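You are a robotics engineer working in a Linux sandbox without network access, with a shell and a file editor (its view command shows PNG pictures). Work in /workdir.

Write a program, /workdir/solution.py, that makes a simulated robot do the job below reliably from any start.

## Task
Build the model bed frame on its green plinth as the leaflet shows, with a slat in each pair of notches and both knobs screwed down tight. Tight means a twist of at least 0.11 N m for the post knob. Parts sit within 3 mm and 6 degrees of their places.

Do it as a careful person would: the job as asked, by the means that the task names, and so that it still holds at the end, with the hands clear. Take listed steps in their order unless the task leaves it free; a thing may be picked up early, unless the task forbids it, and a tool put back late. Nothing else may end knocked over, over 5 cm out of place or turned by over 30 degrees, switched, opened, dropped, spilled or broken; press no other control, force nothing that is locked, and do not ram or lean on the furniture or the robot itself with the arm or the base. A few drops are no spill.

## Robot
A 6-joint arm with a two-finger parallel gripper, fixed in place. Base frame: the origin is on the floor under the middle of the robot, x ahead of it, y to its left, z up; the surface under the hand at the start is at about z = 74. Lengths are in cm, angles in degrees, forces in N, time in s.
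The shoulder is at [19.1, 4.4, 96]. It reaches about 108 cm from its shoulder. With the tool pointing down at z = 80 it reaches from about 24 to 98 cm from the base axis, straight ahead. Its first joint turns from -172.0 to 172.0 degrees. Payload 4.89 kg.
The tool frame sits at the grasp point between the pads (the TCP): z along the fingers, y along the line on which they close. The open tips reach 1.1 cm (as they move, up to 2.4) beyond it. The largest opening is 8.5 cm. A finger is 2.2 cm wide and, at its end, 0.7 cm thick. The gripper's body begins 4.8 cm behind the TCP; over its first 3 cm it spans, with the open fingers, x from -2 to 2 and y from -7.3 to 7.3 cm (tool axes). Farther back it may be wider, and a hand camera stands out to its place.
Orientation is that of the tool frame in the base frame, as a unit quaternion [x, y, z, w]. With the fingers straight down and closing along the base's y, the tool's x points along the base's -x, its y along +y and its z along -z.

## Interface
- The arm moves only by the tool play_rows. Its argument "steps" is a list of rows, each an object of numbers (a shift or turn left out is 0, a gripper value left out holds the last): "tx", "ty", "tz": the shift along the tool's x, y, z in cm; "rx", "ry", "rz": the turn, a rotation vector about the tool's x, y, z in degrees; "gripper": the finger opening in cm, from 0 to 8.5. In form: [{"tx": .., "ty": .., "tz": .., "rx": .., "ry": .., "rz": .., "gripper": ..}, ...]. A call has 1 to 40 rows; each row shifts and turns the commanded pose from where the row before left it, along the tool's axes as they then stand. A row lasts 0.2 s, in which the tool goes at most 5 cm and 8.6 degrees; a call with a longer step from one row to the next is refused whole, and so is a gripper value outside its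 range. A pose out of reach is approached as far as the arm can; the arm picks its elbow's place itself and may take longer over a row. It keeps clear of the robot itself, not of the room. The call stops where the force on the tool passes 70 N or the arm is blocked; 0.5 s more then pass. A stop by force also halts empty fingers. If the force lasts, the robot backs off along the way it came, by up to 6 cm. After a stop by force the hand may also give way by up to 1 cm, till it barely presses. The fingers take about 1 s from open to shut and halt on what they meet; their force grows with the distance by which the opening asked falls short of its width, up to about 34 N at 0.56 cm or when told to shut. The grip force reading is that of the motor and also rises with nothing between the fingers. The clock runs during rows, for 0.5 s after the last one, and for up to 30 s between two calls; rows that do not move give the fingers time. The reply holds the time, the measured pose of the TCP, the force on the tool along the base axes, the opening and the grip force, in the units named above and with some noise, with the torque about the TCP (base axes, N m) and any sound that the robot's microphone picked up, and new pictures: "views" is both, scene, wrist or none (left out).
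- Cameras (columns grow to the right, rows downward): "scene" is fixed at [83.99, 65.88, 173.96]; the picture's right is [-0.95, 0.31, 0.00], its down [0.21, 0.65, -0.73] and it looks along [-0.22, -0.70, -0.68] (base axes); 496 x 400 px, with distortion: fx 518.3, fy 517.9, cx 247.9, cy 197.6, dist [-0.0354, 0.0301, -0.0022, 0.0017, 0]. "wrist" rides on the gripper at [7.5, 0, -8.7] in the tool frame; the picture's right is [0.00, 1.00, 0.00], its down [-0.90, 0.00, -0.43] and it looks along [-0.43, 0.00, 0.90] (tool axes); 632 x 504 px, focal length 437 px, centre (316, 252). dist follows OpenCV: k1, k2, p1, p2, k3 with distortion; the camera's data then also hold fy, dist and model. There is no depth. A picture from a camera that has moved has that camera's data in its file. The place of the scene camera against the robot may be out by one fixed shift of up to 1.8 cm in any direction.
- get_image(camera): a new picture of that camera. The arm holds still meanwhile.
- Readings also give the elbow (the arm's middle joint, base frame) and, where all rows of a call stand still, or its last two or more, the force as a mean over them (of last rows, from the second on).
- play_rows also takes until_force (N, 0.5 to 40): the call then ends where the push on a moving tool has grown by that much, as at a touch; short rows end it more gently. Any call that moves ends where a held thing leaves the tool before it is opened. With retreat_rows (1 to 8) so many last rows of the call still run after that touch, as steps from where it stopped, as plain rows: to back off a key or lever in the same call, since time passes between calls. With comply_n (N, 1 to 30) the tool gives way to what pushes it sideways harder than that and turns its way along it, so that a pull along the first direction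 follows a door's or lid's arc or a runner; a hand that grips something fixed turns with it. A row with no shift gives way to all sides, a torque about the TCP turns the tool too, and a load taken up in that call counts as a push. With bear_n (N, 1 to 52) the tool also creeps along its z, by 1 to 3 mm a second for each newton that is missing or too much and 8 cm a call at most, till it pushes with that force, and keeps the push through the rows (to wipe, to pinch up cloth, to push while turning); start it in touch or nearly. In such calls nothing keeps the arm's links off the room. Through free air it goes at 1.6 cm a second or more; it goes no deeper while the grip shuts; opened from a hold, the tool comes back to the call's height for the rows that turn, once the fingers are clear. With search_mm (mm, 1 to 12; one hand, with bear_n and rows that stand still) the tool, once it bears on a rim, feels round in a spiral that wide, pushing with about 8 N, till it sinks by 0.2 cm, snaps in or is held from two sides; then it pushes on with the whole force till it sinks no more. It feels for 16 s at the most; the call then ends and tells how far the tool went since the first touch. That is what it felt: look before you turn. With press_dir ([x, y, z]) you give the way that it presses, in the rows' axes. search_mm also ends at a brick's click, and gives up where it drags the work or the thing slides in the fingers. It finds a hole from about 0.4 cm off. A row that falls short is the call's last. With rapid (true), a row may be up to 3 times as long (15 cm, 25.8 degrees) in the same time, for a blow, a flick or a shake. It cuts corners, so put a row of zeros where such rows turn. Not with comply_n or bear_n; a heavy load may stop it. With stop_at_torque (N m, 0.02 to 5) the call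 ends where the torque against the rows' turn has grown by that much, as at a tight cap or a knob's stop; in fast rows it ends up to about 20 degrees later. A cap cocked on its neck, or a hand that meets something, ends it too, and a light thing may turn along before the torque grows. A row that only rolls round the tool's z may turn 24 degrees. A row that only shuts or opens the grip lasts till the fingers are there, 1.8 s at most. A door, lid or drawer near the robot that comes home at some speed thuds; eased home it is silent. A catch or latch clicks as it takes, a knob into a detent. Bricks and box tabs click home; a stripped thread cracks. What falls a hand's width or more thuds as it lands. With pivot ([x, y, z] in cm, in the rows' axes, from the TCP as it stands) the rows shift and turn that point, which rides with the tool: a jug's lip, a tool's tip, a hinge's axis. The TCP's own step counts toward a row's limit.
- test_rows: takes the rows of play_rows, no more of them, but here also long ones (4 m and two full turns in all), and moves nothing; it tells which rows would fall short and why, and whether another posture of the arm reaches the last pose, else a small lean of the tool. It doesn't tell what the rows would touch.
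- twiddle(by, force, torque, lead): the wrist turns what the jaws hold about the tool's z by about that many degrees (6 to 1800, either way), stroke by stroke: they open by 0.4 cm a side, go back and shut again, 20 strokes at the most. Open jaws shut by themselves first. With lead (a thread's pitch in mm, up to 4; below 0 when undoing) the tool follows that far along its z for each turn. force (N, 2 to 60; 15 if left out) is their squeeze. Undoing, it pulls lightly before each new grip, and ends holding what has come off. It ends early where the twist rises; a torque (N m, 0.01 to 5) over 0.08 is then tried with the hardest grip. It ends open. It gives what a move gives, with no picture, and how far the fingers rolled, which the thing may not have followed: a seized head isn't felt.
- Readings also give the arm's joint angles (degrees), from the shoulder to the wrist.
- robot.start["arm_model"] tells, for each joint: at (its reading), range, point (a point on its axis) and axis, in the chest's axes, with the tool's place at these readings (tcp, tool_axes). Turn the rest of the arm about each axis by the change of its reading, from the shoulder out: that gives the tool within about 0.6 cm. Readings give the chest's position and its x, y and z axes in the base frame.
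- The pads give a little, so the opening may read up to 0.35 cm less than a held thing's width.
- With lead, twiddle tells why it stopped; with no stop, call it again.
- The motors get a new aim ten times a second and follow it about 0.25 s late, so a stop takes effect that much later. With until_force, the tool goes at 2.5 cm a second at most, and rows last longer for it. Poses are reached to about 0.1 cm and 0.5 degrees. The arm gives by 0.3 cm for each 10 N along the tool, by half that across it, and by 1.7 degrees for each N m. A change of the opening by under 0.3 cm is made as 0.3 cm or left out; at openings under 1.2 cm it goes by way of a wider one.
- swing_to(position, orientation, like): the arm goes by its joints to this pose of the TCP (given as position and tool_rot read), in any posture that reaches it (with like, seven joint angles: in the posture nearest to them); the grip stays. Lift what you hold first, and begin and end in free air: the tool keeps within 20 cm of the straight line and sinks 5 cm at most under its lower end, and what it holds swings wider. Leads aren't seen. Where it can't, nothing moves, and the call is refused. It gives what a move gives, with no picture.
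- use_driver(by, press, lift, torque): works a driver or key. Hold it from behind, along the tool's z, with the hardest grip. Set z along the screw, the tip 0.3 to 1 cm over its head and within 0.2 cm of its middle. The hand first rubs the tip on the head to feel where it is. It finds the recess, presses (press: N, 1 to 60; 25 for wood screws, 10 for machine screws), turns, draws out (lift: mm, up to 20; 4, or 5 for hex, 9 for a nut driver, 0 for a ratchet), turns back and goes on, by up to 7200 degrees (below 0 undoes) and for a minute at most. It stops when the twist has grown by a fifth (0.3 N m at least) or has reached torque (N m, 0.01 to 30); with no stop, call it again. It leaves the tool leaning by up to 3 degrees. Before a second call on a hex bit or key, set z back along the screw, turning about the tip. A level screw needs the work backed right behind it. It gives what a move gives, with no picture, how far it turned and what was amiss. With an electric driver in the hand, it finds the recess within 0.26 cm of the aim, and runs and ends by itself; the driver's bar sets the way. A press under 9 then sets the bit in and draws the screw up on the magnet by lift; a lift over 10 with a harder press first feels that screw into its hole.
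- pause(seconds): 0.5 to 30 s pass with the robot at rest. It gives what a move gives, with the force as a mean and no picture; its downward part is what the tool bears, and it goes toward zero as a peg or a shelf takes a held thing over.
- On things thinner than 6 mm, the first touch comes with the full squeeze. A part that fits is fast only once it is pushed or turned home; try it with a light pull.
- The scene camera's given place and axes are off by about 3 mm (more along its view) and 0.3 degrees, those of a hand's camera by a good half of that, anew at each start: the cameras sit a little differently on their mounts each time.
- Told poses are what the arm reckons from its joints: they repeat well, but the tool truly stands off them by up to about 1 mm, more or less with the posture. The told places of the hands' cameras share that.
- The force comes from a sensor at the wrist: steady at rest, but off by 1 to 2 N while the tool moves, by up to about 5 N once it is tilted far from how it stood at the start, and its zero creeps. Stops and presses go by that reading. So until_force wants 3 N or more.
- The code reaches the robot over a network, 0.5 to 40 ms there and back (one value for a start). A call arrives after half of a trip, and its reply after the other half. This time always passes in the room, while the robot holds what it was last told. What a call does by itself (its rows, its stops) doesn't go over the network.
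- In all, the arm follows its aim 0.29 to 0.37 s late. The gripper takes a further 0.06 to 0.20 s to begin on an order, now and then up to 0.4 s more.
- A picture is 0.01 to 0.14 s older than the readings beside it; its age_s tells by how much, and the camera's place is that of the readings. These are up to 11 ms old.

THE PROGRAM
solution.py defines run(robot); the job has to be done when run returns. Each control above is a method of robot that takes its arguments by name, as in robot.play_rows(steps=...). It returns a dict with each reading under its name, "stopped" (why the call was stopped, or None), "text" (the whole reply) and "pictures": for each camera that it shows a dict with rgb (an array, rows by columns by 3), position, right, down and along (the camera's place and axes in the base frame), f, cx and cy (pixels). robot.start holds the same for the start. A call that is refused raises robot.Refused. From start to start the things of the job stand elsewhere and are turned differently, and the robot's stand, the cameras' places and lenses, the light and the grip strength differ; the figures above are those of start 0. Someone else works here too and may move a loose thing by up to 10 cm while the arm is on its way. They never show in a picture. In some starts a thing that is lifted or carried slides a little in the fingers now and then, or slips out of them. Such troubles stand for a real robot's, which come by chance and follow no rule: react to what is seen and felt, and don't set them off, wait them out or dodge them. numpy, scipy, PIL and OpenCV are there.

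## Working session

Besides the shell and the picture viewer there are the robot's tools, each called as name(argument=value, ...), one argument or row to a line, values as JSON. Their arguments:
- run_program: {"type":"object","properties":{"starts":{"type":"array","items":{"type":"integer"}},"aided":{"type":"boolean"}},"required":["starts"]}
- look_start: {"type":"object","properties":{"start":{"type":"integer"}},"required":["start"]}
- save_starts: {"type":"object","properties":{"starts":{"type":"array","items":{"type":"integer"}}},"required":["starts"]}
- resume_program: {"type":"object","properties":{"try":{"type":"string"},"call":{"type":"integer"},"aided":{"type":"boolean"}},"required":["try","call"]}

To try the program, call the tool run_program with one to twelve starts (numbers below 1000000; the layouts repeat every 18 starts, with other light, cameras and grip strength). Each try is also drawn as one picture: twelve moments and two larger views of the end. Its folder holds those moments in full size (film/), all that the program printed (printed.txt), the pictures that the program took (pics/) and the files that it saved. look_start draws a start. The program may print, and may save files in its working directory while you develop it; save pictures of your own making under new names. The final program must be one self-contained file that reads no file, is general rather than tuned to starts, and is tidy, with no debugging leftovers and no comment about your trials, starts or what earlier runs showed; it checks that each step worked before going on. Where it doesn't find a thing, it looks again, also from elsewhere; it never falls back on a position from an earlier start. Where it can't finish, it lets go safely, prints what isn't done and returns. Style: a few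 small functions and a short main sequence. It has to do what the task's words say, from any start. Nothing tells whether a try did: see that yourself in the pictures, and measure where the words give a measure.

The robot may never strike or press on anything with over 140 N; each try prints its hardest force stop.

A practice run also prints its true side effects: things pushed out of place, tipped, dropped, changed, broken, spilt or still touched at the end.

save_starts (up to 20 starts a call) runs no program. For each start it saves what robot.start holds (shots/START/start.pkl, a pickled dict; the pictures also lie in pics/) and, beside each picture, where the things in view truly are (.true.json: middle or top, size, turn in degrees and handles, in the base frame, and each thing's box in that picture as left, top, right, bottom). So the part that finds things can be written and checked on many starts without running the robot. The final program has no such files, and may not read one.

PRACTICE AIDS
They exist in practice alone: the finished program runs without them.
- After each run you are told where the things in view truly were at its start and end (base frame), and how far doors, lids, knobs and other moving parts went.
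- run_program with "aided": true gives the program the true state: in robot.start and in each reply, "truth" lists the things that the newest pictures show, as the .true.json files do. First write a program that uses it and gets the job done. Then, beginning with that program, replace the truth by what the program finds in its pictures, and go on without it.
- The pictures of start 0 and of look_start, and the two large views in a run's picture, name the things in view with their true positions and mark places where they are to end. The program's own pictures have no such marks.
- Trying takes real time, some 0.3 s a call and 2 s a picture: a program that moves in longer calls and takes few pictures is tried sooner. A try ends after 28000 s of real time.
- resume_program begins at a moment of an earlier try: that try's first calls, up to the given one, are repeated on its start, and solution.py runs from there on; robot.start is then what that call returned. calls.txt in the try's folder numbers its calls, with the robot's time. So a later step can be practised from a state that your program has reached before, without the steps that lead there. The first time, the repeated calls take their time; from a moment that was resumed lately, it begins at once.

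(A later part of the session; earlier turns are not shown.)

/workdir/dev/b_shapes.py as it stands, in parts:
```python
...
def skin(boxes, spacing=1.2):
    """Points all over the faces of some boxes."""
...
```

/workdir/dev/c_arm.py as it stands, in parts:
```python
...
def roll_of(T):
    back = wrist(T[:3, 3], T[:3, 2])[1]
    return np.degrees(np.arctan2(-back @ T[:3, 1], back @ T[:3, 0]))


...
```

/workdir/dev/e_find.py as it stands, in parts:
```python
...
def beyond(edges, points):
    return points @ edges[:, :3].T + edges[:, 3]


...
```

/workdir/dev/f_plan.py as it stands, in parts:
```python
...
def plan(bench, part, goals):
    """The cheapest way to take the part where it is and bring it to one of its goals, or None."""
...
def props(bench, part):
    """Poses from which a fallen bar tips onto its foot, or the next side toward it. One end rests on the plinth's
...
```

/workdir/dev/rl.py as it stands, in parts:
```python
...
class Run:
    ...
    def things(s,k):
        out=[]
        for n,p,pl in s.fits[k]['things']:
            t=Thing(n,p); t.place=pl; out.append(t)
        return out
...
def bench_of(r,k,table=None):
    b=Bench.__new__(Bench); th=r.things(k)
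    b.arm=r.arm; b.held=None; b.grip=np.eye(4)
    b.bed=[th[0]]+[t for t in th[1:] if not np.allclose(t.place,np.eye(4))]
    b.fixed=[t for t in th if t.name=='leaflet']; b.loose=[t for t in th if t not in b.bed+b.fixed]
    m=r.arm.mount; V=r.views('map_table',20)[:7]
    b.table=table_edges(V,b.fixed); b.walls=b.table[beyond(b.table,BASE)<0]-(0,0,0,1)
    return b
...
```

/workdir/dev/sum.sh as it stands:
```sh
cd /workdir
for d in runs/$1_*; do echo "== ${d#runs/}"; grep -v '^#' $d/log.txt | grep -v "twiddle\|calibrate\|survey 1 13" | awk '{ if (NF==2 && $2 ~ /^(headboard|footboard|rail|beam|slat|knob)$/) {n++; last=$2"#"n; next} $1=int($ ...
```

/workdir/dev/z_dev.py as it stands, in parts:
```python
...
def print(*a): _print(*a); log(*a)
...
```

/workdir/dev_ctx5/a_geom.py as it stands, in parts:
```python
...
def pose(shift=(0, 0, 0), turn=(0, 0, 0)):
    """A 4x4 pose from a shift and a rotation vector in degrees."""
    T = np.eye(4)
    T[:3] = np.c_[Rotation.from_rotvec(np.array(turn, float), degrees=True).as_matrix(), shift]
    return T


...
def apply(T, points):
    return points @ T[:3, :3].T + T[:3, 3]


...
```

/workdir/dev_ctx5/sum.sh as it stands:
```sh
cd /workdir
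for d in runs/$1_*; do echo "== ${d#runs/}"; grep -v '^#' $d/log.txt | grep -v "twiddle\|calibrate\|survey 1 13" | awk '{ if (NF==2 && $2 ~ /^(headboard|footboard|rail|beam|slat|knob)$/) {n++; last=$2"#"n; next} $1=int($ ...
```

run_program(
  starts=[96,97,98,99,100,101,102,103,104,105,106,107],
  aided=true,
)

```text
start 96: the program ran to its end; ended at 1263 s after 326 calls; force stops 0; side effects: none; picture: runs/043_start96/film.png
truly, at the start (base frame, cm): model plinth middle [65.4, -35.9, 74.9], turned 133.0 degrees; model headboard middle [98.1, -14.2, 80.8], turned -172.0 degrees; model footboard middle [50.3, -55.0, 77.6], turned 28.0 degrees; side rail middle [77.0, -24.3, 75.5], turned 140.0 degrees; side rail middle [81.1, -19.9, 75.5], turned 142.0 degrees; center beam middle [46.8, -26.2, 74.8], turned 56.0 degrees; bed slat middle [34.6, -50.5, 74.4], turned -136.0 degrees; bed slat middle [35.5, -60.4, 74.4], turned -137.0 degrees; bed slat middle [24.4, -72.1, 74.4], turned 74.0 degrees; bed slat middle [56.0, -77.2, 74.4], turned 105.0 degrees; bed slat middle [29.8, -61.9, 74.4], turned 47.0 degrees; bed slat middle [44.0, -68.1, 74.4], turned -47.0 degrees; post knob middle [71.5, -6.1, 75.4], turned 40.0 degrees; post knob middle [64.8, -12.0, 75.4], turned 151.0 degrees
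truly, at the end (base frame, cm): model plinth middle [65.4, -35.9, 74.9], turned 133.0 degrees; model headboard middle [57.3, -27.2, 81.8], turned -47.0 degrees; model footboard middle [73.4, -44.5, 78.6], turned 133.0 degrees; side rail middle [59.9, -41.0, 79.5], turned -47.0 degrees; side rail middle [70.9, -30.8, 79.5], turned 133.0 degrees; center beam middle [65.4, -36.0, 78.4], turned 133.0 degrees; bed slat middle [59.6, -29.7, 79.6], turned -47.0 degrees; bed slat middle [64.2, -34.7, 79.6], turned -47.0 degrees; bed slat middle [66.5, -37.2, 79.6], turned -47.0 degrees; bed slat middle [71.2, -42.1, 79.6], turned 133.0 degrees; bed slat middle [61.9, -32.2, 79.6], turned 133.0 degrees; bed slat middle [68.8, -39.7, 79.6], turned 132.0 degrees; post knob middle [62.7, -21.3, 89.0], turned -7.0 degrees; post knob middle [51.0, -32.2, 89.0], turned 104.0 degrees
The bed is built.

start 97: the program ran to its end; ended at 1273 s after 326 calls; force stops 0; side effects: none; picture: runs/043_start97/film.png
truly, at the start (base frame, cm): model plinth middle [68.7, -41.5, 74.9], turned 137.0 degrees; model headboard middle [88.2, -1.7, 80.8], turned 79.0 degrees; model footboard middle [58.2, -55.6, 77.6], turned 41.0 degrees; side rail middle [81.1, -23.1, 75.5], turned 134.0 degrees; side rail middle [93.7, -26.4, 75.5], turned 119.0 degrees; center beam middle [75.2, -26.3, 74.8], turned -44.0 degrees; bed slat middle [52.5, -26.2, 74.4], turned 139.0 degrees; bed slat middle [28.1, -62.4, 74.4], turned -139.0 degrees; bed slat middle [38.6, -53.0, 74.4], turned -123.0 degrees; bed slat middle [53.3, -58.5, 74.4], turned 51.0 degrees; bed slat middle [53.8, -65.4, 74.4], turned -138.0 degrees; bed slat middle [54.3, -82.3, 74.4], turned -146.0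 degrees; post knob middle [77.2, -12.9, 75.4], turned -164.0 degrees; post knob middle [69.1, -9.2, 75.4], turned -69.0 degrees
truly, at the end (base frame, cm): model plinth middle [68.7, -41.5, 74.9], turned 137.0 degrees; model headboard middle [60.1, -33.5, 81.8], turned -43.0 degrees; model footboard middle [77.3, -49.6, 78.6], turned 137.0 degrees; side rail middle [63.5, -47.0, 79.5], turned -43.0 degrees; side rail middle [73.9, -36.1, 79.5], turned 137.0 degrees; center beam middle [68.7, -41.6, 78.4], turned 137.0 degrees; bed slat middle [62.5, -35.7, 79.6], turned -44.0 degrees; bed slat middle [67.5, -40.4, 79.6], turned -43.0 degrees; bed slat middle [65.0, -38.1, 79.6], turned -44.0 degrees; bed slat middle [69.9, -42.7, 79.6], turned 136.0 degrees; bed slat middle [72.4, -45.1, 79.6], turned 136.0 degrees; bed slat middle [74.9, -47.4, 79.6], turned 136.0 degrees; post knob middle [65.0, -27.1, 89.0], turned 155.0 degrees; post knob middle [54.1, -38.8, 89.0], turned -113.0 degrees
The bed is built.

start 98: the program ran to its end; ended at 1518 s after 390 calls; force stops 0; side effects: none; picture: runs/043_start98/film.png
truly, at the start (base frame, cm): model plinth middle [69.2, -24.5, 74.9], turned -47.0 degrees; model headboard middle [95.3, -12.8, 80.8], turned -143.0 degrees; model footboard middle [59.9, -42.4, 77.6], turned 15.0 degrees; side rail middle [97.0, -1.1, 75.5], turned -35.0 degrees; side rail middle [84.7, -15.8, 75.5], turned 131.0 degrees; center beam middle [51.7, -15.1, 74.8], turned -136.0 degrees; bed slat middle [33.9, -35.1, 74.4], turned 102.0 degrees; bed slat middle [20.5, -51.7, 74.4], turned 120.0 degrees; bed slat middle [32.4, -62.8, 74.4], turned 19.0 degrees; bed slat middle [54.8, -52.6, 74.4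], turned -139.0 degrees; bed slat middle [40.3, -49.2, 74.4], turned -147.0 degrees; bed slat middle [45.9, -65.5, 74.4], turned -134.0 degrees; post knob middle [79.1, -2.5, 75.4], turned 118.0 degrees; post knob middle [51.2, -10.2, 75.4], turned -32.0 degrees
truly, at the end (base frame, cm): model plinth middle [69.2, -24.5, 74.9], turned -47.0 degrees; model headboard middle [61.2, -15.8, 81.8], turned -47.0 degrees; model footboard middle [77.2, -33.1, 78.6], turned 133.0 degrees; side rail middle [74.7, -19.4, 79.5], turned 133.0 degrees; side rail middle [63.7, -29.6, 79.5], turned -47.0 degrees; center beam middle [69.2, -24.5, 78.4], turned 133.0 degrees; bed slat middle [63.4, -18.3, 79.6], turned 132.0 degrees; bed slat middle [75.0, -30.7, 79.6], turned 132.0 degrees; bed slat middle [68.1, -23.2, 79.6], turned -48.0 degrees; bed slat middle [70.4, -25.7, 79.6], turned -48.0 degrees; bed slat middle [65.7, -20.8, 79.6], turned -47.0 degrees; bed slat middle [72.7, -28.2, 79.6], turned -48.0 degrees; post knob middle [66.6, -9.9, 89.0], turned 74.0 degrees; post knob middle [54.8, -20.8, 89.0], turned -78.0 degrees
Trouble: the rail has been moved.
The bed is built.

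start 99: the program ran to its end; ended at 1271 s after 325 calls; force stops 0; side effects: none; picture: runs/043_start99/film.png
truly, at the start (base frame, cm): model plinth middle [66.7, -30.6, 74.9], turned 42.0 degrees; model headboard middle [92.6, -7.5, 80.8], turned -132.0 degrees; model footboard middle [54.0, -49.5, 77.6], turned 48.0 degrees; side rail middle [101.5, 2.6, 75.5], turned 94.0 degrees; side rail middle [85.8, -16.5, 75.5], turned -47.0 degrees; center beam middle [61.4, -11.4, 74.8], turned -142.0 degrees; bed slat middle [39.3, -39.3, 74.4], turned -167.0 degrees; bed slat middle [34.0, -59.8, 74.4], turned 49.0 degrees; bed slat middle [36.1, -52.9, 74.4], turned -120.0 degrees; bed slat middle [72.8, -46.4, 74.4], turned -56.0 degrees; bed slat middle [46.5, -76.3, 74.4], turned -140.0 degrees; bed slat middle [56.6, -61.1, 74.4], turned -137.0 degrees; post knob middle [73.8, -2.5, 75.4], turned -114.0 degrees; post knob middle [79.1, -0.4, 75.4], turned 52.0 degrees
truly, at the end (base frame, cm): model plinth middle [66.8, -30.6, 74.9], turned 42.0 degrees; model headboard middle [57.9, -38.4, 81.8], turned 42.0 degrees; model footboard middle [75.5, -22.7, 78.6], turned -138.0 degrees; side rail middle [61.7, -24.9, 79.5], turned -138.0 degrees; side rail middle [71.7, -36.2, 79.5], turned 42.0 degrees; center beam middle [66.8, -30.6, 78.4], turned 42.0 degrees; bed slat middle [60.4, -36.2, 79.6], turned -139.0 degrees; bed slat middle [65.5, -31.7, 79.6], turned 42.0 degrees; bed slat middle [63.0, -33.9, 79.6], turned -138.0 degrees; bed slat middle [70.5, -27.2, 79.6], turned 42.0 degrees; bed slat middle [73.1, -24.9, 79.6], turned -139.0 degrees; bed slat middle [68.0, -29.4, 79.6], turned -138.0 degrees; post knob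 middle [62.8, -44.8, 89.0], turned -68.0 degrees; post knob middle [52.1, -33.0, 89.0], turned 78.0 degrees
The bed is built.

start 100: the program ran to its end; ended at 2620 s after 613 calls; force stops 0; side effects: bd rail1 on the floor; picture: runs/043_start100/film.png
truly, at the start (base frame, cm): model plinth middle [71.0, -24.1, 74.9], turned -36.0 degrees; model headboard middle [95.2, 10.5, 80.8], turned -53.0 degrees; model footboard middle [61.9, -43.5, 77.6], turned 59.0 degrees; side rail middle [78.3, -3.8, 75.5], turned 135.0 degrees; side rail middle [100.3, -10.0, 75.5], turned 121.0 degrees; center beam middle [50.5, -12.4, 74.8], turned -139.0 degrees; bed slat middle [49.3, -29.5, 74.4], turned -146.0 degrees; bed slat middle [52.2, -57.7, 74.4], turned -124.0 degrees; bed slat middle [40.4, -31.9, 74.4], turned -107.0 degrees; bed slat middle [55.5, -46.8, 74.4], turned -138.0 degrees; bed slat middle [62.4, -59.4, 74.4], turned -135.0 degrees; bed slat middle [35.7, -45.4, 74.4], turned 74.0 degrees; post knob middle [81.5, 5.8, 75.4], turned -171.0 degrees; post knob middle [105.8, -2.3, 75.4], turned 35.0 degrees
truly, at the end (base frame, cm): model plinth middle [71.0, -24.1, 74.9], turned -36.0 degrees; model headboard middle [61.4, -17.2, 81.8], turned -36.0 degrees; model footboard middle [80.6, -31.0, 78.6], turned 144.0 degrees; side rail middle [66.6, -30.2, 79.5], turned -36.0 degrees; center beam middle [50.5, -12.4, 74.8], turned -139.0 degrees; bed slat middle [49.3, -29.5, 74.4], turned -146.0 degrees; bed slat middle [52.2, -57.7, 74.4], turned -124.0 degrees; bed slat middle [40.4, -31.9, 74.4], turned -107.0 degrees; bed slat middle [55.5, -46.8, 74.4], turned -138.0 degrees; bed slat middle [62.4, -59.4,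 74.4], turned -135.0 degrees; bed slat middle [35.7, -45.4, 74.4], turned 74.0 degrees; post knob middle [81.5, 5.8, 75.4], turned -171.0 degrees; post knob middle [105.8, -2.3, 75.4], turned 35.0 degrees
Trouble: the rail slipped out.
Trouble: the rail slipped out.
Trouble: no rail is in sight that can be put in.
Trouble: no rail is in sight that can be put in.
Trouble: no rail is in sight that can be put in.
Trouble: no rail is in sight that can be put in.
Trouble: no rail is in sight that can be put in.
Trouble: no rail is in sight that can be put in.
Trouble: no rail is in sight that can be put in.
Trouble: no rail is in sight that can be put in.
Trouble: no rail is in sight that can be put in.
Trouble: no rail is in sight that can be put in.
Not done: rail, beam, slat, slat, slat, slat, slat, slat, knob, knob.

start 101: the program ran to its end; ended at 1305 s after 348 calls; force stops 0; side effects: none; picture: runs/043_start101/film.png
truly, at the start (base frame, cm): model plinth middle [60.7, -34.8, 74.9], turned -136.0 degrees; model headboard middle [77.3, -2.5, 80.8], turned -146.0 degrees; model footboard middle [34.8, -41.4, 77.6], turned 53.0 degrees; side rail middle [75.3, -21.6, 75.5], turned 130.0 degrees; side rail middle [79.0, -14.9, 75.5], turned 128.0 degrees; center beam middle [47.9, -20.6, 74.8], turned -141.0 degrees; bed slat middle [23.6, -63.2, 74.4], turned -132.0 degrees; bed slat middle [17.0, -45.6, 74.4], turned -50.0 degrees; bed slat middle [33.6, -55.0, 74.4], turned 45.0 degrees; bed slat middle [45.2, -53.9, 74.4], turned 172.0 degrees; bed slat middle [49.3, -62.9, 74.4], turned 134.0 degrees; bed slat middle [32.6, -63.7, 74.4], turned 52.0 degrees; post knob middle [91.5, -6.0, 75.4], turned -97.0 degrees; post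 knob middle [64.3, -6.3, 75.4], turned 118.0 degrees
truly, at the end (base frame, cm): model plinth middle [60.7, -34.8, 74.9], turned -136.0 degrees; model headboard middle [52.2, -43.0, 81.8], turned 44.0 degrees; model footboard middle [69.2, -26.6, 78.6], turned -136.0 degrees; side rail middle [65.9, -40.2, 79.5], turned 44.0 degrees; side rail middle [55.5, -29.4, 79.5], turned -136.0 degrees; center beam middle [60.7, -34.8, 78.4], turned -136.0 degrees; bed slat middle [59.5, -36.0, 79.6], turned -136.0 degrees; bed slat middle [54.6, -40.7, 79.6], turned 44.0 degrees; bed slat middle [57.1, -38.3, 79.6], turned 44.0 degrees; bed slat middle [62.0, -33.6, 79.6], turned -136.0 degrees; bed slat middle [66.9, -28.9, 79.6], turned 44.0 degrees; bed slat middle [64.4, -31.3, 79.6], turned 44.0 degrees; post knob middle [46.2, -37.7, 89.0], turned -51.0 degrees; post knob middle [57.3, -49.2, 89.0], turned 162.0 degrees
The bed is built.

start 102: the program ran to its end; ended at 1257 s after 320 calls; force stops 0; side effects: none; picture: runs/043_start102/film.png
truly, at the start (base frame, cm): model plinth middle [65.2, -41.1, 74.9], turned -141.0 degrees; model headboard middle [90.0, -18.1, 80.8], turned -135.0 degrees; model footboard middle [45.7, -51.2, 77.6], turned 47.0 degrees; side rail middle [81.0, -26.6, 75.5], turned 134.0 degrees; side rail middle [83.0, -21.2, 75.5], turned 130.0 degrees; center beam middle [55.9, -25.9, 74.8], turned -141.0 degrees; bed slat middle [39.7, -53.4, 74.4], turned -128.0 degrees; bed slat middle [35.3, -59.2, 74.4], turned -151.0 degrees; bed slat middle [25.1, -64.7, 74.4], turned -126.0 degrees; bed slat middle [59.7, -75.4, 74.4], turned -133.0 degrees; bed slat middle [48.1, -76.4, 74.4], turned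 80.0 degrees; bed slat middle [66.8, -64.4, 74.4], turned 122.0 degrees; post knob middle [100.6, -17.4, 75.4], turned 125.0 degrees; post knob middle [67.1, -9.6, 75.4], turned -146.0 degrees
truly, at the end (base frame, cm): model plinth middle [65.2, -41.1, 74.9], turned -141.0 degrees; model headboard middle [56.1, -48.5, 81.8], turned 39.0 degrees; model footboard middle [74.3, -33.6, 78.6], turned -141.0 degrees; side rail middle [70.0, -46.9, 79.5], turned 39.0 degrees; side rail middle [60.5, -35.2, 79.5], turned -141.0 degrees; center beam middle [65.2, -41.1, 78.4], turned -141.0 degrees; bed slat middle [58.7, -46.4, 79.6], turned -141.0 degrees; bed slat middle [61.3, -44.3, 79.6], turned -141.0 degrees; bed slat middle [63.9, -42.1, 79.6], turned -141.0 degrees; bed slat middle [71.8, -35.7, 79.6], turned -141.0 degrees; bed slat middle [66.5, -40.0, 79.6], turned -141.0 degrees; bed slat middle [69.2, -37.8, 79.6], turned 39.0 degrees; post knob middle [50.5, -42.8, 89.0], turned 168.0 degrees; post knob middle [60.6, -55.1, 89.0], turned -103.0 degrees
The bed is built.

start 103: the program ran to its end; ended at 1293 s after 324 calls; force stops 0; side effects: none; picture: runs/043_start103/film.png
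truly, at the start (base frame, cm): model plinth middle [69.0, -29.3, 74.9], turned -135.0 degrees; model headboard middle [97.6, -11.9, 80.8], turned 41.0 degrees; model footboard middle [53.4, -45.3, 77.6], turned 47.0 degrees; side rail middle [79.8, -14.8, 75.5], turned 134.0 degrees; side rail middle [80.5, -7.5, 75.5], turned 130.0 degrees; center beam middle [47.2, -27.3, 74.8], turned -143.0 degrees; bed slat middle [38.4, -42.7, 74.4], turned -145.0 degrees; bed slat middle [34.1, -55.6, 74.4], turned -41.0 degrees; bed slat middle [72.6, -49.2, 74.4], turned 150.0 degrees; bed slat middle [44.3, -52.2, 74.4], turned -49.0 degrees; bed slat middle [47.8, -62.8, 74.4], turned -43.0 degrees; post knob middle [105.8, -22.6, 75.4], turned -168.0 degrees; post knob middle [84.8, 13.6, 75.4], turned -81.0 degrees
truly, at the end (base frame, cm): model plinth middle [69.0, -29.3, 74.9], turned -135.0 degrees; model headboard middle [60.6, -37.6, 81.8], turned 45.0 degrees; model footboard middle [77.3, -21.0, 78.6], turned -135.0 degrees; side rail middle [63.7, -24.0, 79.5], turned -135.0 degrees; side rail middle [74.2, -34.6, 79.5], turned 45.0 degrees; center beam middle [68.9, -29.3, 78.4], turned -135.0 degrees; bed slat middle [65.4, -32.9, 79.6], turned -135.0 degrees; bed slat middle [63.0, -35.3, 79.6], turned 45.0 degrees; bed slat middle [67.8, -30.5, 79.6], turned -135.0 degrees; bed slat middle [75.0, -23.3, 79.6], turned 45.0 degrees; bed slat middle [70.2, -28.1, 79.6], turned -135.0 degrees; bed slat middle [72.6, -25.7, 79.6], turned -135.0 degrees; post knob middle [54.5, -32.5, 89.0], turned -117.0 degrees; post knob middle [65.8, -43.8, 89.0], turned -35.0 degrees
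The bed is built.

start 104: the program ran to its end; ended at 1872 s after 508 calls; force stops 0; side effects: none; picture: runs/043_start104/film.png
truly, at the start (base frame, cm): model plinth middle [68.7, -42.7, 74.9], turned -148.0 degrees; model headboard middle [88.7, -6.5, 80.8], turned -129.0 degrees; model footboard middle [52.5, -59.4, 77.6], turned 52.0 degrees; side rail middle [80.6, -24.9, 75.5], turned 131.0 degrees; side rail middle [81.5, -13.5, 75.5], turned 143.0 degrees; center beam middle [49.1, -33.9, 74.8], turned -154.0 degrees; bed slat middle [37.4, -53.7, 74.4], turned -133.0 degrees; bed slat middle [32.4, -55.9, 74.4], turned -126.0 degrees; bed slat middle [23.1, -62.2, 74.4], turned 3.0 degrees; bed slat middle [45.7, -68.1, 74.4], turned -134.0 degrees; bed slat middle [42.9, -71.5, 74.4], turned -140.0 degrees; post knob middle [66.1, -10.9, 75.4], turned 137.0 degrees; post knob middle [65.4, -18.2, 75.4], turned -47.0 degrees
truly, at the end (base frame, cm): model plinth middle [68.7, -42.7, 74.9], turned -147.0 degrees; model headboard middle [58.7, -49.0, 81.8], turned 33.0 degrees; model footboard middle [78.6, -36.4, 78.6], turned -147.0 degrees; side rail middle [64.6, -36.3, 79.5], turned -148.0 degrees; side rail middle [72.7, -49.0, 79.5], turned 32.0 degrees; center beam middle [68.7, -42.7, 78.4], turned -148.0 degrees; bed slat middle [64.4, -45.4, 79.6], turned -148.0 degrees; bed slat middle [61.5, -47.2, 79.6], turned -148.0 degrees; bed slat middle [67.2, -43.6, 79.6], turned 32.0 degrees; bed slat middle [75.8, -38.1, 79.6], turned -148.0 degrees; bed slat middle [70.1, -41.8, 79.6], turned -148.0 degrees; bed slat middle [73.0, -39.9, 79.6], turned -148.0 degrees; post knob middle [62.5, -56.1, 89.0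], turned 173.0 degrees; post knob middle [53.8, -42.6, 89.0], turned 170.0 degrees
Trouble: the knob doesn't sit in its place.
Trouble: the knob doesn't sit in its place.
Trouble: the knob doesn't sit in its place.
Trouble: the knob doesn't sit in its place.
The bed is built.

start 105: the program ran to its end; ended at 1259 s after 323 calls; force stops 0; side effects: none; picture: runs/043_start105/film.png
truly, at the start (base frame, cm): model plinth middle [72.4, -40.1, 74.9], turned -149.0 degrees; model headboard middle [95.5, -16.4, 80.8], turned -130.0 degrees; model footboard middle [57.4, -61.9, 77.6], turned -119.0 degrees; side rail middle [85.4, -21.9, 75.5], turned 135.0 degrees; side rail middle [94.0, -3.2, 75.5], turned 141.0 degrees; center beam middle [62.5, -17.6, 74.8], turned 30.0 degrees; bed slat middle [39.8, -48.2, 74.4], turned -137.0 degrees; bed slat middle [35.5, -73.0, 74.4], turned -67.0 degrees; bed slat middle [46.8, -32.9, 74.4], turned 158.0 degrees; bed slat middle [32.3, -56.1, 74.4], turned 23.0 degrees; bed slat middle [48.4, -64.1, 74.4], turned -141.0 degrees; bed slat middle [46.4, -69.2, 74.4], turned -134.0 degrees; post knob middle [92.1, -22.5, 75.4], turned -98.0 degrees; post knob middle [79.7, -2.6, 75.4], turned 73.0 degrees
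truly, at the end (base frame, cm): model plinth middle [72.4, -40.1, 74.9], turned -149.0 degrees; model headboard middle [62.3, -46.2, 81.8], turned 32.0 degrees; model footboard middle [82.5, -34.0, 78.6], turned -149.0 degrees; side rail middle [76.4, -46.5, 79.5], turned 31.0 degrees; side rail middle [68.6, -33.6, 79.5], turned -149.0 degrees; center beam middle [72.5, -40.0, 78.4], turned 31.0 degrees; bed slat middle [68.1, -42.7, 79.6], turned -149.0 degrees; bed slat middle [76.8, -37.4, 79.6], turned 31.0 degrees; bed slat middle [65.2, -44.5, 79.6], turned 31.0 degrees; bed slat middle [71.0, -40.9, 79.6], turned 31.0 degrees; bed slat middle [73.9, -39.2, 79.6], turned -149.0 degrees; bed slat middle [79.7, -35.6, 79.6], turned -149.0 degrees; post knob middle [57.5, -39.8, 89.0], turned -61.0 degrees; post knob middle [65.9, -53.4, 89.0], turned 108.0 degrees
The bed is built.

start 106: the program ran to its end; ended at 1587 s after 442 calls; force stops 0; side effects: none; picture: runs/043_start106/film.png
truly, at the start (base frame, cm): model plinth middle [72.5, -32.9, 74.9], turned -135.0 degrees; model headboard middle [109.4, -20.0, 80.8], turned 57.0 degrees; model footboard middle [68.7, -66.0, 77.6], turned 37.0 degrees; side rail middle [91.8, -21.7, 75.5], turned 132.0 degrees; side rail middle [97.2, -18.5, 75.5], turned 135.0 degrees; center beam middle [56.4, -24.1, 74.8], turned 35.0 degrees; bed slat middle [57.2, -51.2, 74.4], turned -110.0 degrees; bed slat middle [40.5, -47.5, 74.4], turned -121.0 degrees; bed slat middle [29.0, -56.0, 74.4], turned -118.0 degrees; bed slat middle [73.5, -53.7, 74.4], turned 139.0 degrees; bed slat middle [42.8, -70.8, 74.4], turned -53.0 degrees; bed slat middle [56.6, -65.8, 74.4], turned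 -149.0 degrees; post knob middle [76.0, -3.2, 75.4], turned 71.0 degrees; post knob middle [83.4, 2.3, 75.4], turned 164.0 degrees
truly, at the end (base frame, cm): model plinth middle [72.5, -32.9, 74.9], turned -135.0 degrees; model headboard middle [64.1, -41.2, 81.8], turned 45.0 degrees; model footboard middle [80.8, -24.6, 78.6], turned -135.0 degrees; side rail middle [77.8, -38.2, 79.5], turned 45.0 degrees; side rail middle [67.2, -27.6, 79.5], turned -135.0 degrees; center beam middle [72.5, -32.9, 78.4], turned 45.0 degrees; bed slat middle [71.3, -34.1, 79.6], turned -135.0 degrees; bed slat middle [66.5, -38.9, 79.6], turned -135.0 degrees; bed slat middle [68.9, -36.5, 79.6], turned 45.0 degrees; bed slat middle [78.5, -26.9, 79.6], turned 45.0 degrees; bed slat middle [73.7, -31.7, 79.6], turned 45.0 degrees; bed slat middle [76.1, -29.3, 79.6], turned 45.0 degrees; post knob middle [69.3, -47.3, 89.0], turned 119.0 degrees; post knob middle [58.0, -36.1, 89.0], turned -147.0 degrees
Trouble: the slat doesn't go in.
The bed is built.

start 107: the program ran to its end; ended at 1251 s after 325 calls; force stops 0; side effects: none; picture: runs/043_start107/film.png
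truly, at the start (base frame, cm): model plinth middle [69.7, -40.1, 74.9], turned -134.0 degrees; model headboard middle [96.3, -33.9, 80.8], turned 45.0 degrees; model footboard middle [55.9, -55.5, 77.6], turned 44.0 degrees; side rail middle [104.1, -16.5, 75.5], turned -11.0 degrees; side rail middle [82.8, -48.3, 75.5], turned 45.0 degrees; center beam middle [49.2, -39.6, 74.8], turned -134.0 degrees; bed slat middle [35.2, -64.0, 74.4], turned -155.0 degrees; bed slat middle [41.8, -57.1, 74.4], turned -117.0 degrees; bed slat middle [53.4, -30.7, 74.4], turned 134.0 degrees; bed slat middle [60.6, -68.2, 74.4], turned -131.0 degrees; bed slat middle [55.5, -71.4, 74.4], turned -153.0 degrees; bed slat middle [43.9, -82.5, 74.4], turned 110.0 degrees; post knob middle [88.7, -23.2, 75.4], turned -152.0 degrees; post knob middle [82.2, -16.0, 75.4], turned -136.0 degrees
truly, at the end (base frame, cm): model plinth middle [69.7, -40.1, 74.9], turned -134.0 degrees; model headboard middle [61.5, -48.6, 81.8], turned 46.0 degrees; model footboard middle [78.0, -31.7, 78.6], turned -134.0 degrees; side rail middle [64.4, -34.9, 79.5], turned -134.0 degrees; side rail middle [75.1, -45.4, 79.5], turned 46.0 degrees; center beam middle [69.8, -40.2, 78.4], turned -134.0 degrees; bed slat middle [68.6, -41.4, 79.6], turned -134.0 degrees; bed slat middle [66.2, -43.8, 79.6], turned -135.0 degrees; bed slat middle [63.8, -46.2, 79.6], turned 46.0 degrees; bed slat middle [73.3, -36.5, 79.6], turned -134.0 degrees; bed slat middle [70.9, -38.9, 79.6], turned -134.0 degrees; bed slat middle [75.7, -34.0, 79.6], turned -135.0 degrees; post knob middle [55.3, -43.5, 89.0], turned -106.0 degrees; post knob middle [66.8, -54.7, 89.0], turned -88.0 degrees
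The bed is built.
```

```bash
cd /workdir; sed -i 's/| grep -v "twiddle\\|calibrate\\|survey 1 13"/| grep -v "twiddle\\|calibrate\\|survey 1 13\\|examine headboard roll 0"/' dev/sum.sh; sh dev/sum.sh 043 18
```

```text
== 043_start100
[rail#4] 340 STOP [89.82, -12.85, 83.87] stopped in row 10: the held thing left the tool; the commanded pose is now the measured o
342 Trouble: the rail slipped out.
430 survey 4 10 [ 93. -41. 26.9 112.4]
[rail#5] 484 examine rail roll 90 [ 94.14 -11.62 74.89] 128 truth [-0.04 -0.09 -0.08] yaw 0.2 tilt 90 {0: 0.47, 90: 0.99, -90: 0.8
531 SET DOWN [72.87 0.22 75.41] roll 25 hand 12 -> 65
541 STOP [73.25, -2.08, 79.56] stopped in row 29: the held thing left the tool; the commanded pose is now the measured on
548 Trouble: the rail slipped out.
639 find rail NONE
688 find rail NONE
734 find rail NONE
734 survey 4 9 [ 93. -41. 26.5 112.1]
[rail#6] 734 Trouble: no rail is in sight that can be put in.
847 find rail NONE
896 find rail NONE
942 find rail NONE
942 survey 4 9 [ 93.3 -41. 27.2 112.4]
[rail#7] 942 Trouble: no rail is in sight that can be put in.
1054 find rail NONE
== 043_start101
[slat#8] 624 WIGGLE -0.16
627 WIGGLE -0.14
627 down 0.39 NOT IN
[slat#9] 683 WIGGLE -0.16
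686 WIGGLE -0.16
686 down 0.46 NOT IN
[knob#13] 1304 The bed is built.
1304 real 2702 s cpu 266
== 043_start102
[knob#13] 1257 The bed is built.
1257 real 2529 s cpu 256
== 043_start103
[knob#13] 1293 The bed is built.
1293 real 2572 s cpu 261
== 043_start104
[knob#12] 812 WIGGLE -0.00
815 WIGGLE -0.01
815 down 0.34 NOT IN
826 WIGGLE -0.51
1033 Trouble: the knob doesn't sit in its place.
1126 survey 12 2 [ 77.9 -51. 41.1 122.1]
1169 Trouble: the knob doesn't sit in its place.
1264 survey 12 2 [ 78.9 -50.5 40.5 122. ]
1308 Trouble: the knob doesn't sit in its place.
1397 survey 12 2 [ 78.6 -50.4 41.3 122.3]
[knob#13] 1464 examine knob roll 0 [ 65.42 -18.19 75.45] -180 truth [ 0.02 0.01 -0.05] yaw -47.0 tilt 0 {0: 0.92, 90: 0.6, 140: 0.
1736 Trouble: the knob doesn't sit in its place.
1827 survey 13 1 [ 41.2 122.6 78. -51.1]
1871 The bed is built.
1871 real 3293 s cpu 411
== 043_start105
[knob#13] 1259 The bed is built.
1259 real 2584 s cpu 269
== 043_start106
[slat#9] 663 WIGGLE -0.54
667 WIGGLE -0.07
667 down 0.35 NOT IN
678 WIGGLE -0.40
682 WIGGLE -0.15
682 down 0.41 NOT IN
693 WIGGLE -0.58
696 WIGGLE -0.10
[slat#10] 748 WIGGLE -0.13
751 WIGGLE -0.16
751 down 0.47 NOT IN
762 WIGGLE -0.42
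765 WIGGLE -0.19
765 down 0.46 NOT IN
775 WIGGLE -0.26
778 WIGGLE -0.25
778 down 0.65 NOT IN
778 Trouble: the slat doesn't go in.
== 043_start107
[knob#13] 1251 The bed is built.
1251 real 2537 s cpu 261
== 043_start96
[footboard#2] 268 WIGGLE -0.67
[slat#9] 668 WIGGLE -0.56
[knob#13] 1262 The bed is built.
1262 real 2656 s cpu 281
== 043_start97
[knob#13] 1273 The bed is built.
1273 real 2707 s cpu 272
== 043_start98
[rail#3] 284 Trouble: the rail has been moved.
372 survey 3 11 [ 89.6 -40.2 30.8 112.1]
[rail#4] 425 examine rail roll 0 [ 88.26 -22.9 75.5 ] 128 truth [0.04 0.05 0. ] yaw -0.1 tilt 0 {0: 0.96, 90: 0.51, -90: 0.47, -12
[rail#5] 529 examine rail roll 0 [97.11 -1.12 75.5 ] -35 truth [-0.1 -0.04 0. ] yaw -0.5 tilt 0 {0: 0.93, 90: 0.49, -90: 0.58, -12
[beam#6] 642 WIGGLE -0.03
645 WIGGLE -0.22
645 down 0.63 NOT IN
[slat#12] 984 examine slat roll 0 [ 20.55 -51.79 74.41] 30 truth [ 0. 0.11 -0. ] yaw -0.2 tilt 0 {0: 0.99, 90: 0.65}
[knob#14] 1517 The bed is built.
1517 real 3008 s cpu 369
== 043_start99
[footboard#2] 277 WIGGLE -0.67
[knob#13] 1270 The bed is built.
1270 real 2560 s cpu 303
```

```bash
cd /workdir; grep -v "find \|plinth" runs/043_start100/log.txt | awk '($2>480&&$2<560)||($1>480&&$1<560)' | cut -c1-170; awk '$2>520 && $2<555' runs/043_start100/calls.txt; cat > tmp/t1.py <<'E'
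from rl import *
r=Run('043_start100')
k=[k for k,f in enumerate(r.fits) if 'take' in f['why'] and r.looks[f['views'][-1]]['time']>490][1]
b=bench_of(r,k); p=b.things[r.fits[k]['group'][0]] ; p=[t for t in b.loose if t.name=='rail'][0]
print(p.position, b.table)
im=np.full((700,700,3),255,np.uint8)
px=lambda q:(int((q[0]-10)*6),int((30-q[1])*6))
for t in b.things:
    for q in apply(t.pose,skin(t.boxes,.5)): cv2.circle(im,px(q),1,(0,0,0),-1)
for c,s in props(b,p):
    if norm(s[:2,3]-(72.87,.22))<.3:
        cv2.line(im,*[px(q) for q in apply(s,np.array([[-11.4,0,0],[11.4,0,0]]))],(0,0,255)); w=plan(b,p,[(0,s)]); 
        if w:
            T=s@w.grasp; print(T,roll_of(T),roll_of(p.pose@w.pick)); cv2.line(im,px(T[:3,3]),px(T[:3,3]-24*T[:3,2]),(255,0,0),3); pickle.dump((s,w.pick,w.grasp),open('tmp/w.pkl','wb'))
g=np.array([[x,y,74] for x in range(10,127) for y in range(-86,30)]); 
for q in g[abs(beyond(b.table,g).max(1))<.5]: cv2.circle(im,px(q),1,(0,160,0),-1)
cv2.imwrite('tmp/m.png',im)
E
./py tmp/t1.py
```

```text
   484.3    examine rail roll 90 [ 94.14 -11.62  74.89] 128 truth [-0.04 -0.09 -0.08] yaw 0.2 tilt 90 {0: 0.47, 90: 0.99, -90: 0.87, -127: 0.75}
#  522.9    fit take rail ROUGHLY v51 q0.99 [ 0.02 -0.   -0.01] [-0. -0. -0.] truth [-0.06 -0.09 -0.08] yaw 0.2 tilt 90
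#  526.9    fit take rail SEATED v52 q0.97 [ 0.05 -0.   -0.  ] [-0. -0.  0.] truth [-0.11 -0.09 -0.08] yaw 0.2 tilt 90
   531.8    SET DOWN [72.87  0.22 75.41] roll 25 hand 12 -> 65
   541.8    STOP [73.25, -2.08, 79.56] stopped in row 29: the held thing left the tool; the commanded pose is now the measured on
   548.3 Trouble: the rail slipped out.
152 522.9 s play_rows
153 523.0 s get_image
154 526.9 s play_rows
155 526.9 s get_image
156 529.3 s play_rows
157 530.8 s play_rows
158 531.8 s play_rows
159 541.8 s play_rows
160 548.3 s play_rows
161 549.3 s play_rows
162 551.0 s play_rows
[ 92.939 -12.524  74.444] [[   0.705    0.709    0.     -92.813]
 [  -0.709    0.705    0.      41.047]
 [  -0.705   -0.709    0.     -27.043]
 [   0.709   -0.705    0.    -112.347]]
[[-0.728 -0.297 -0.618 73.203]
 [-0.686  0.309  0.659 -2.225]
 [-0.005  0.903 -0.429 78.019]
 [ 0.     0.     0.     1.   ]] -78.91141578754674 38.258699588906076
```

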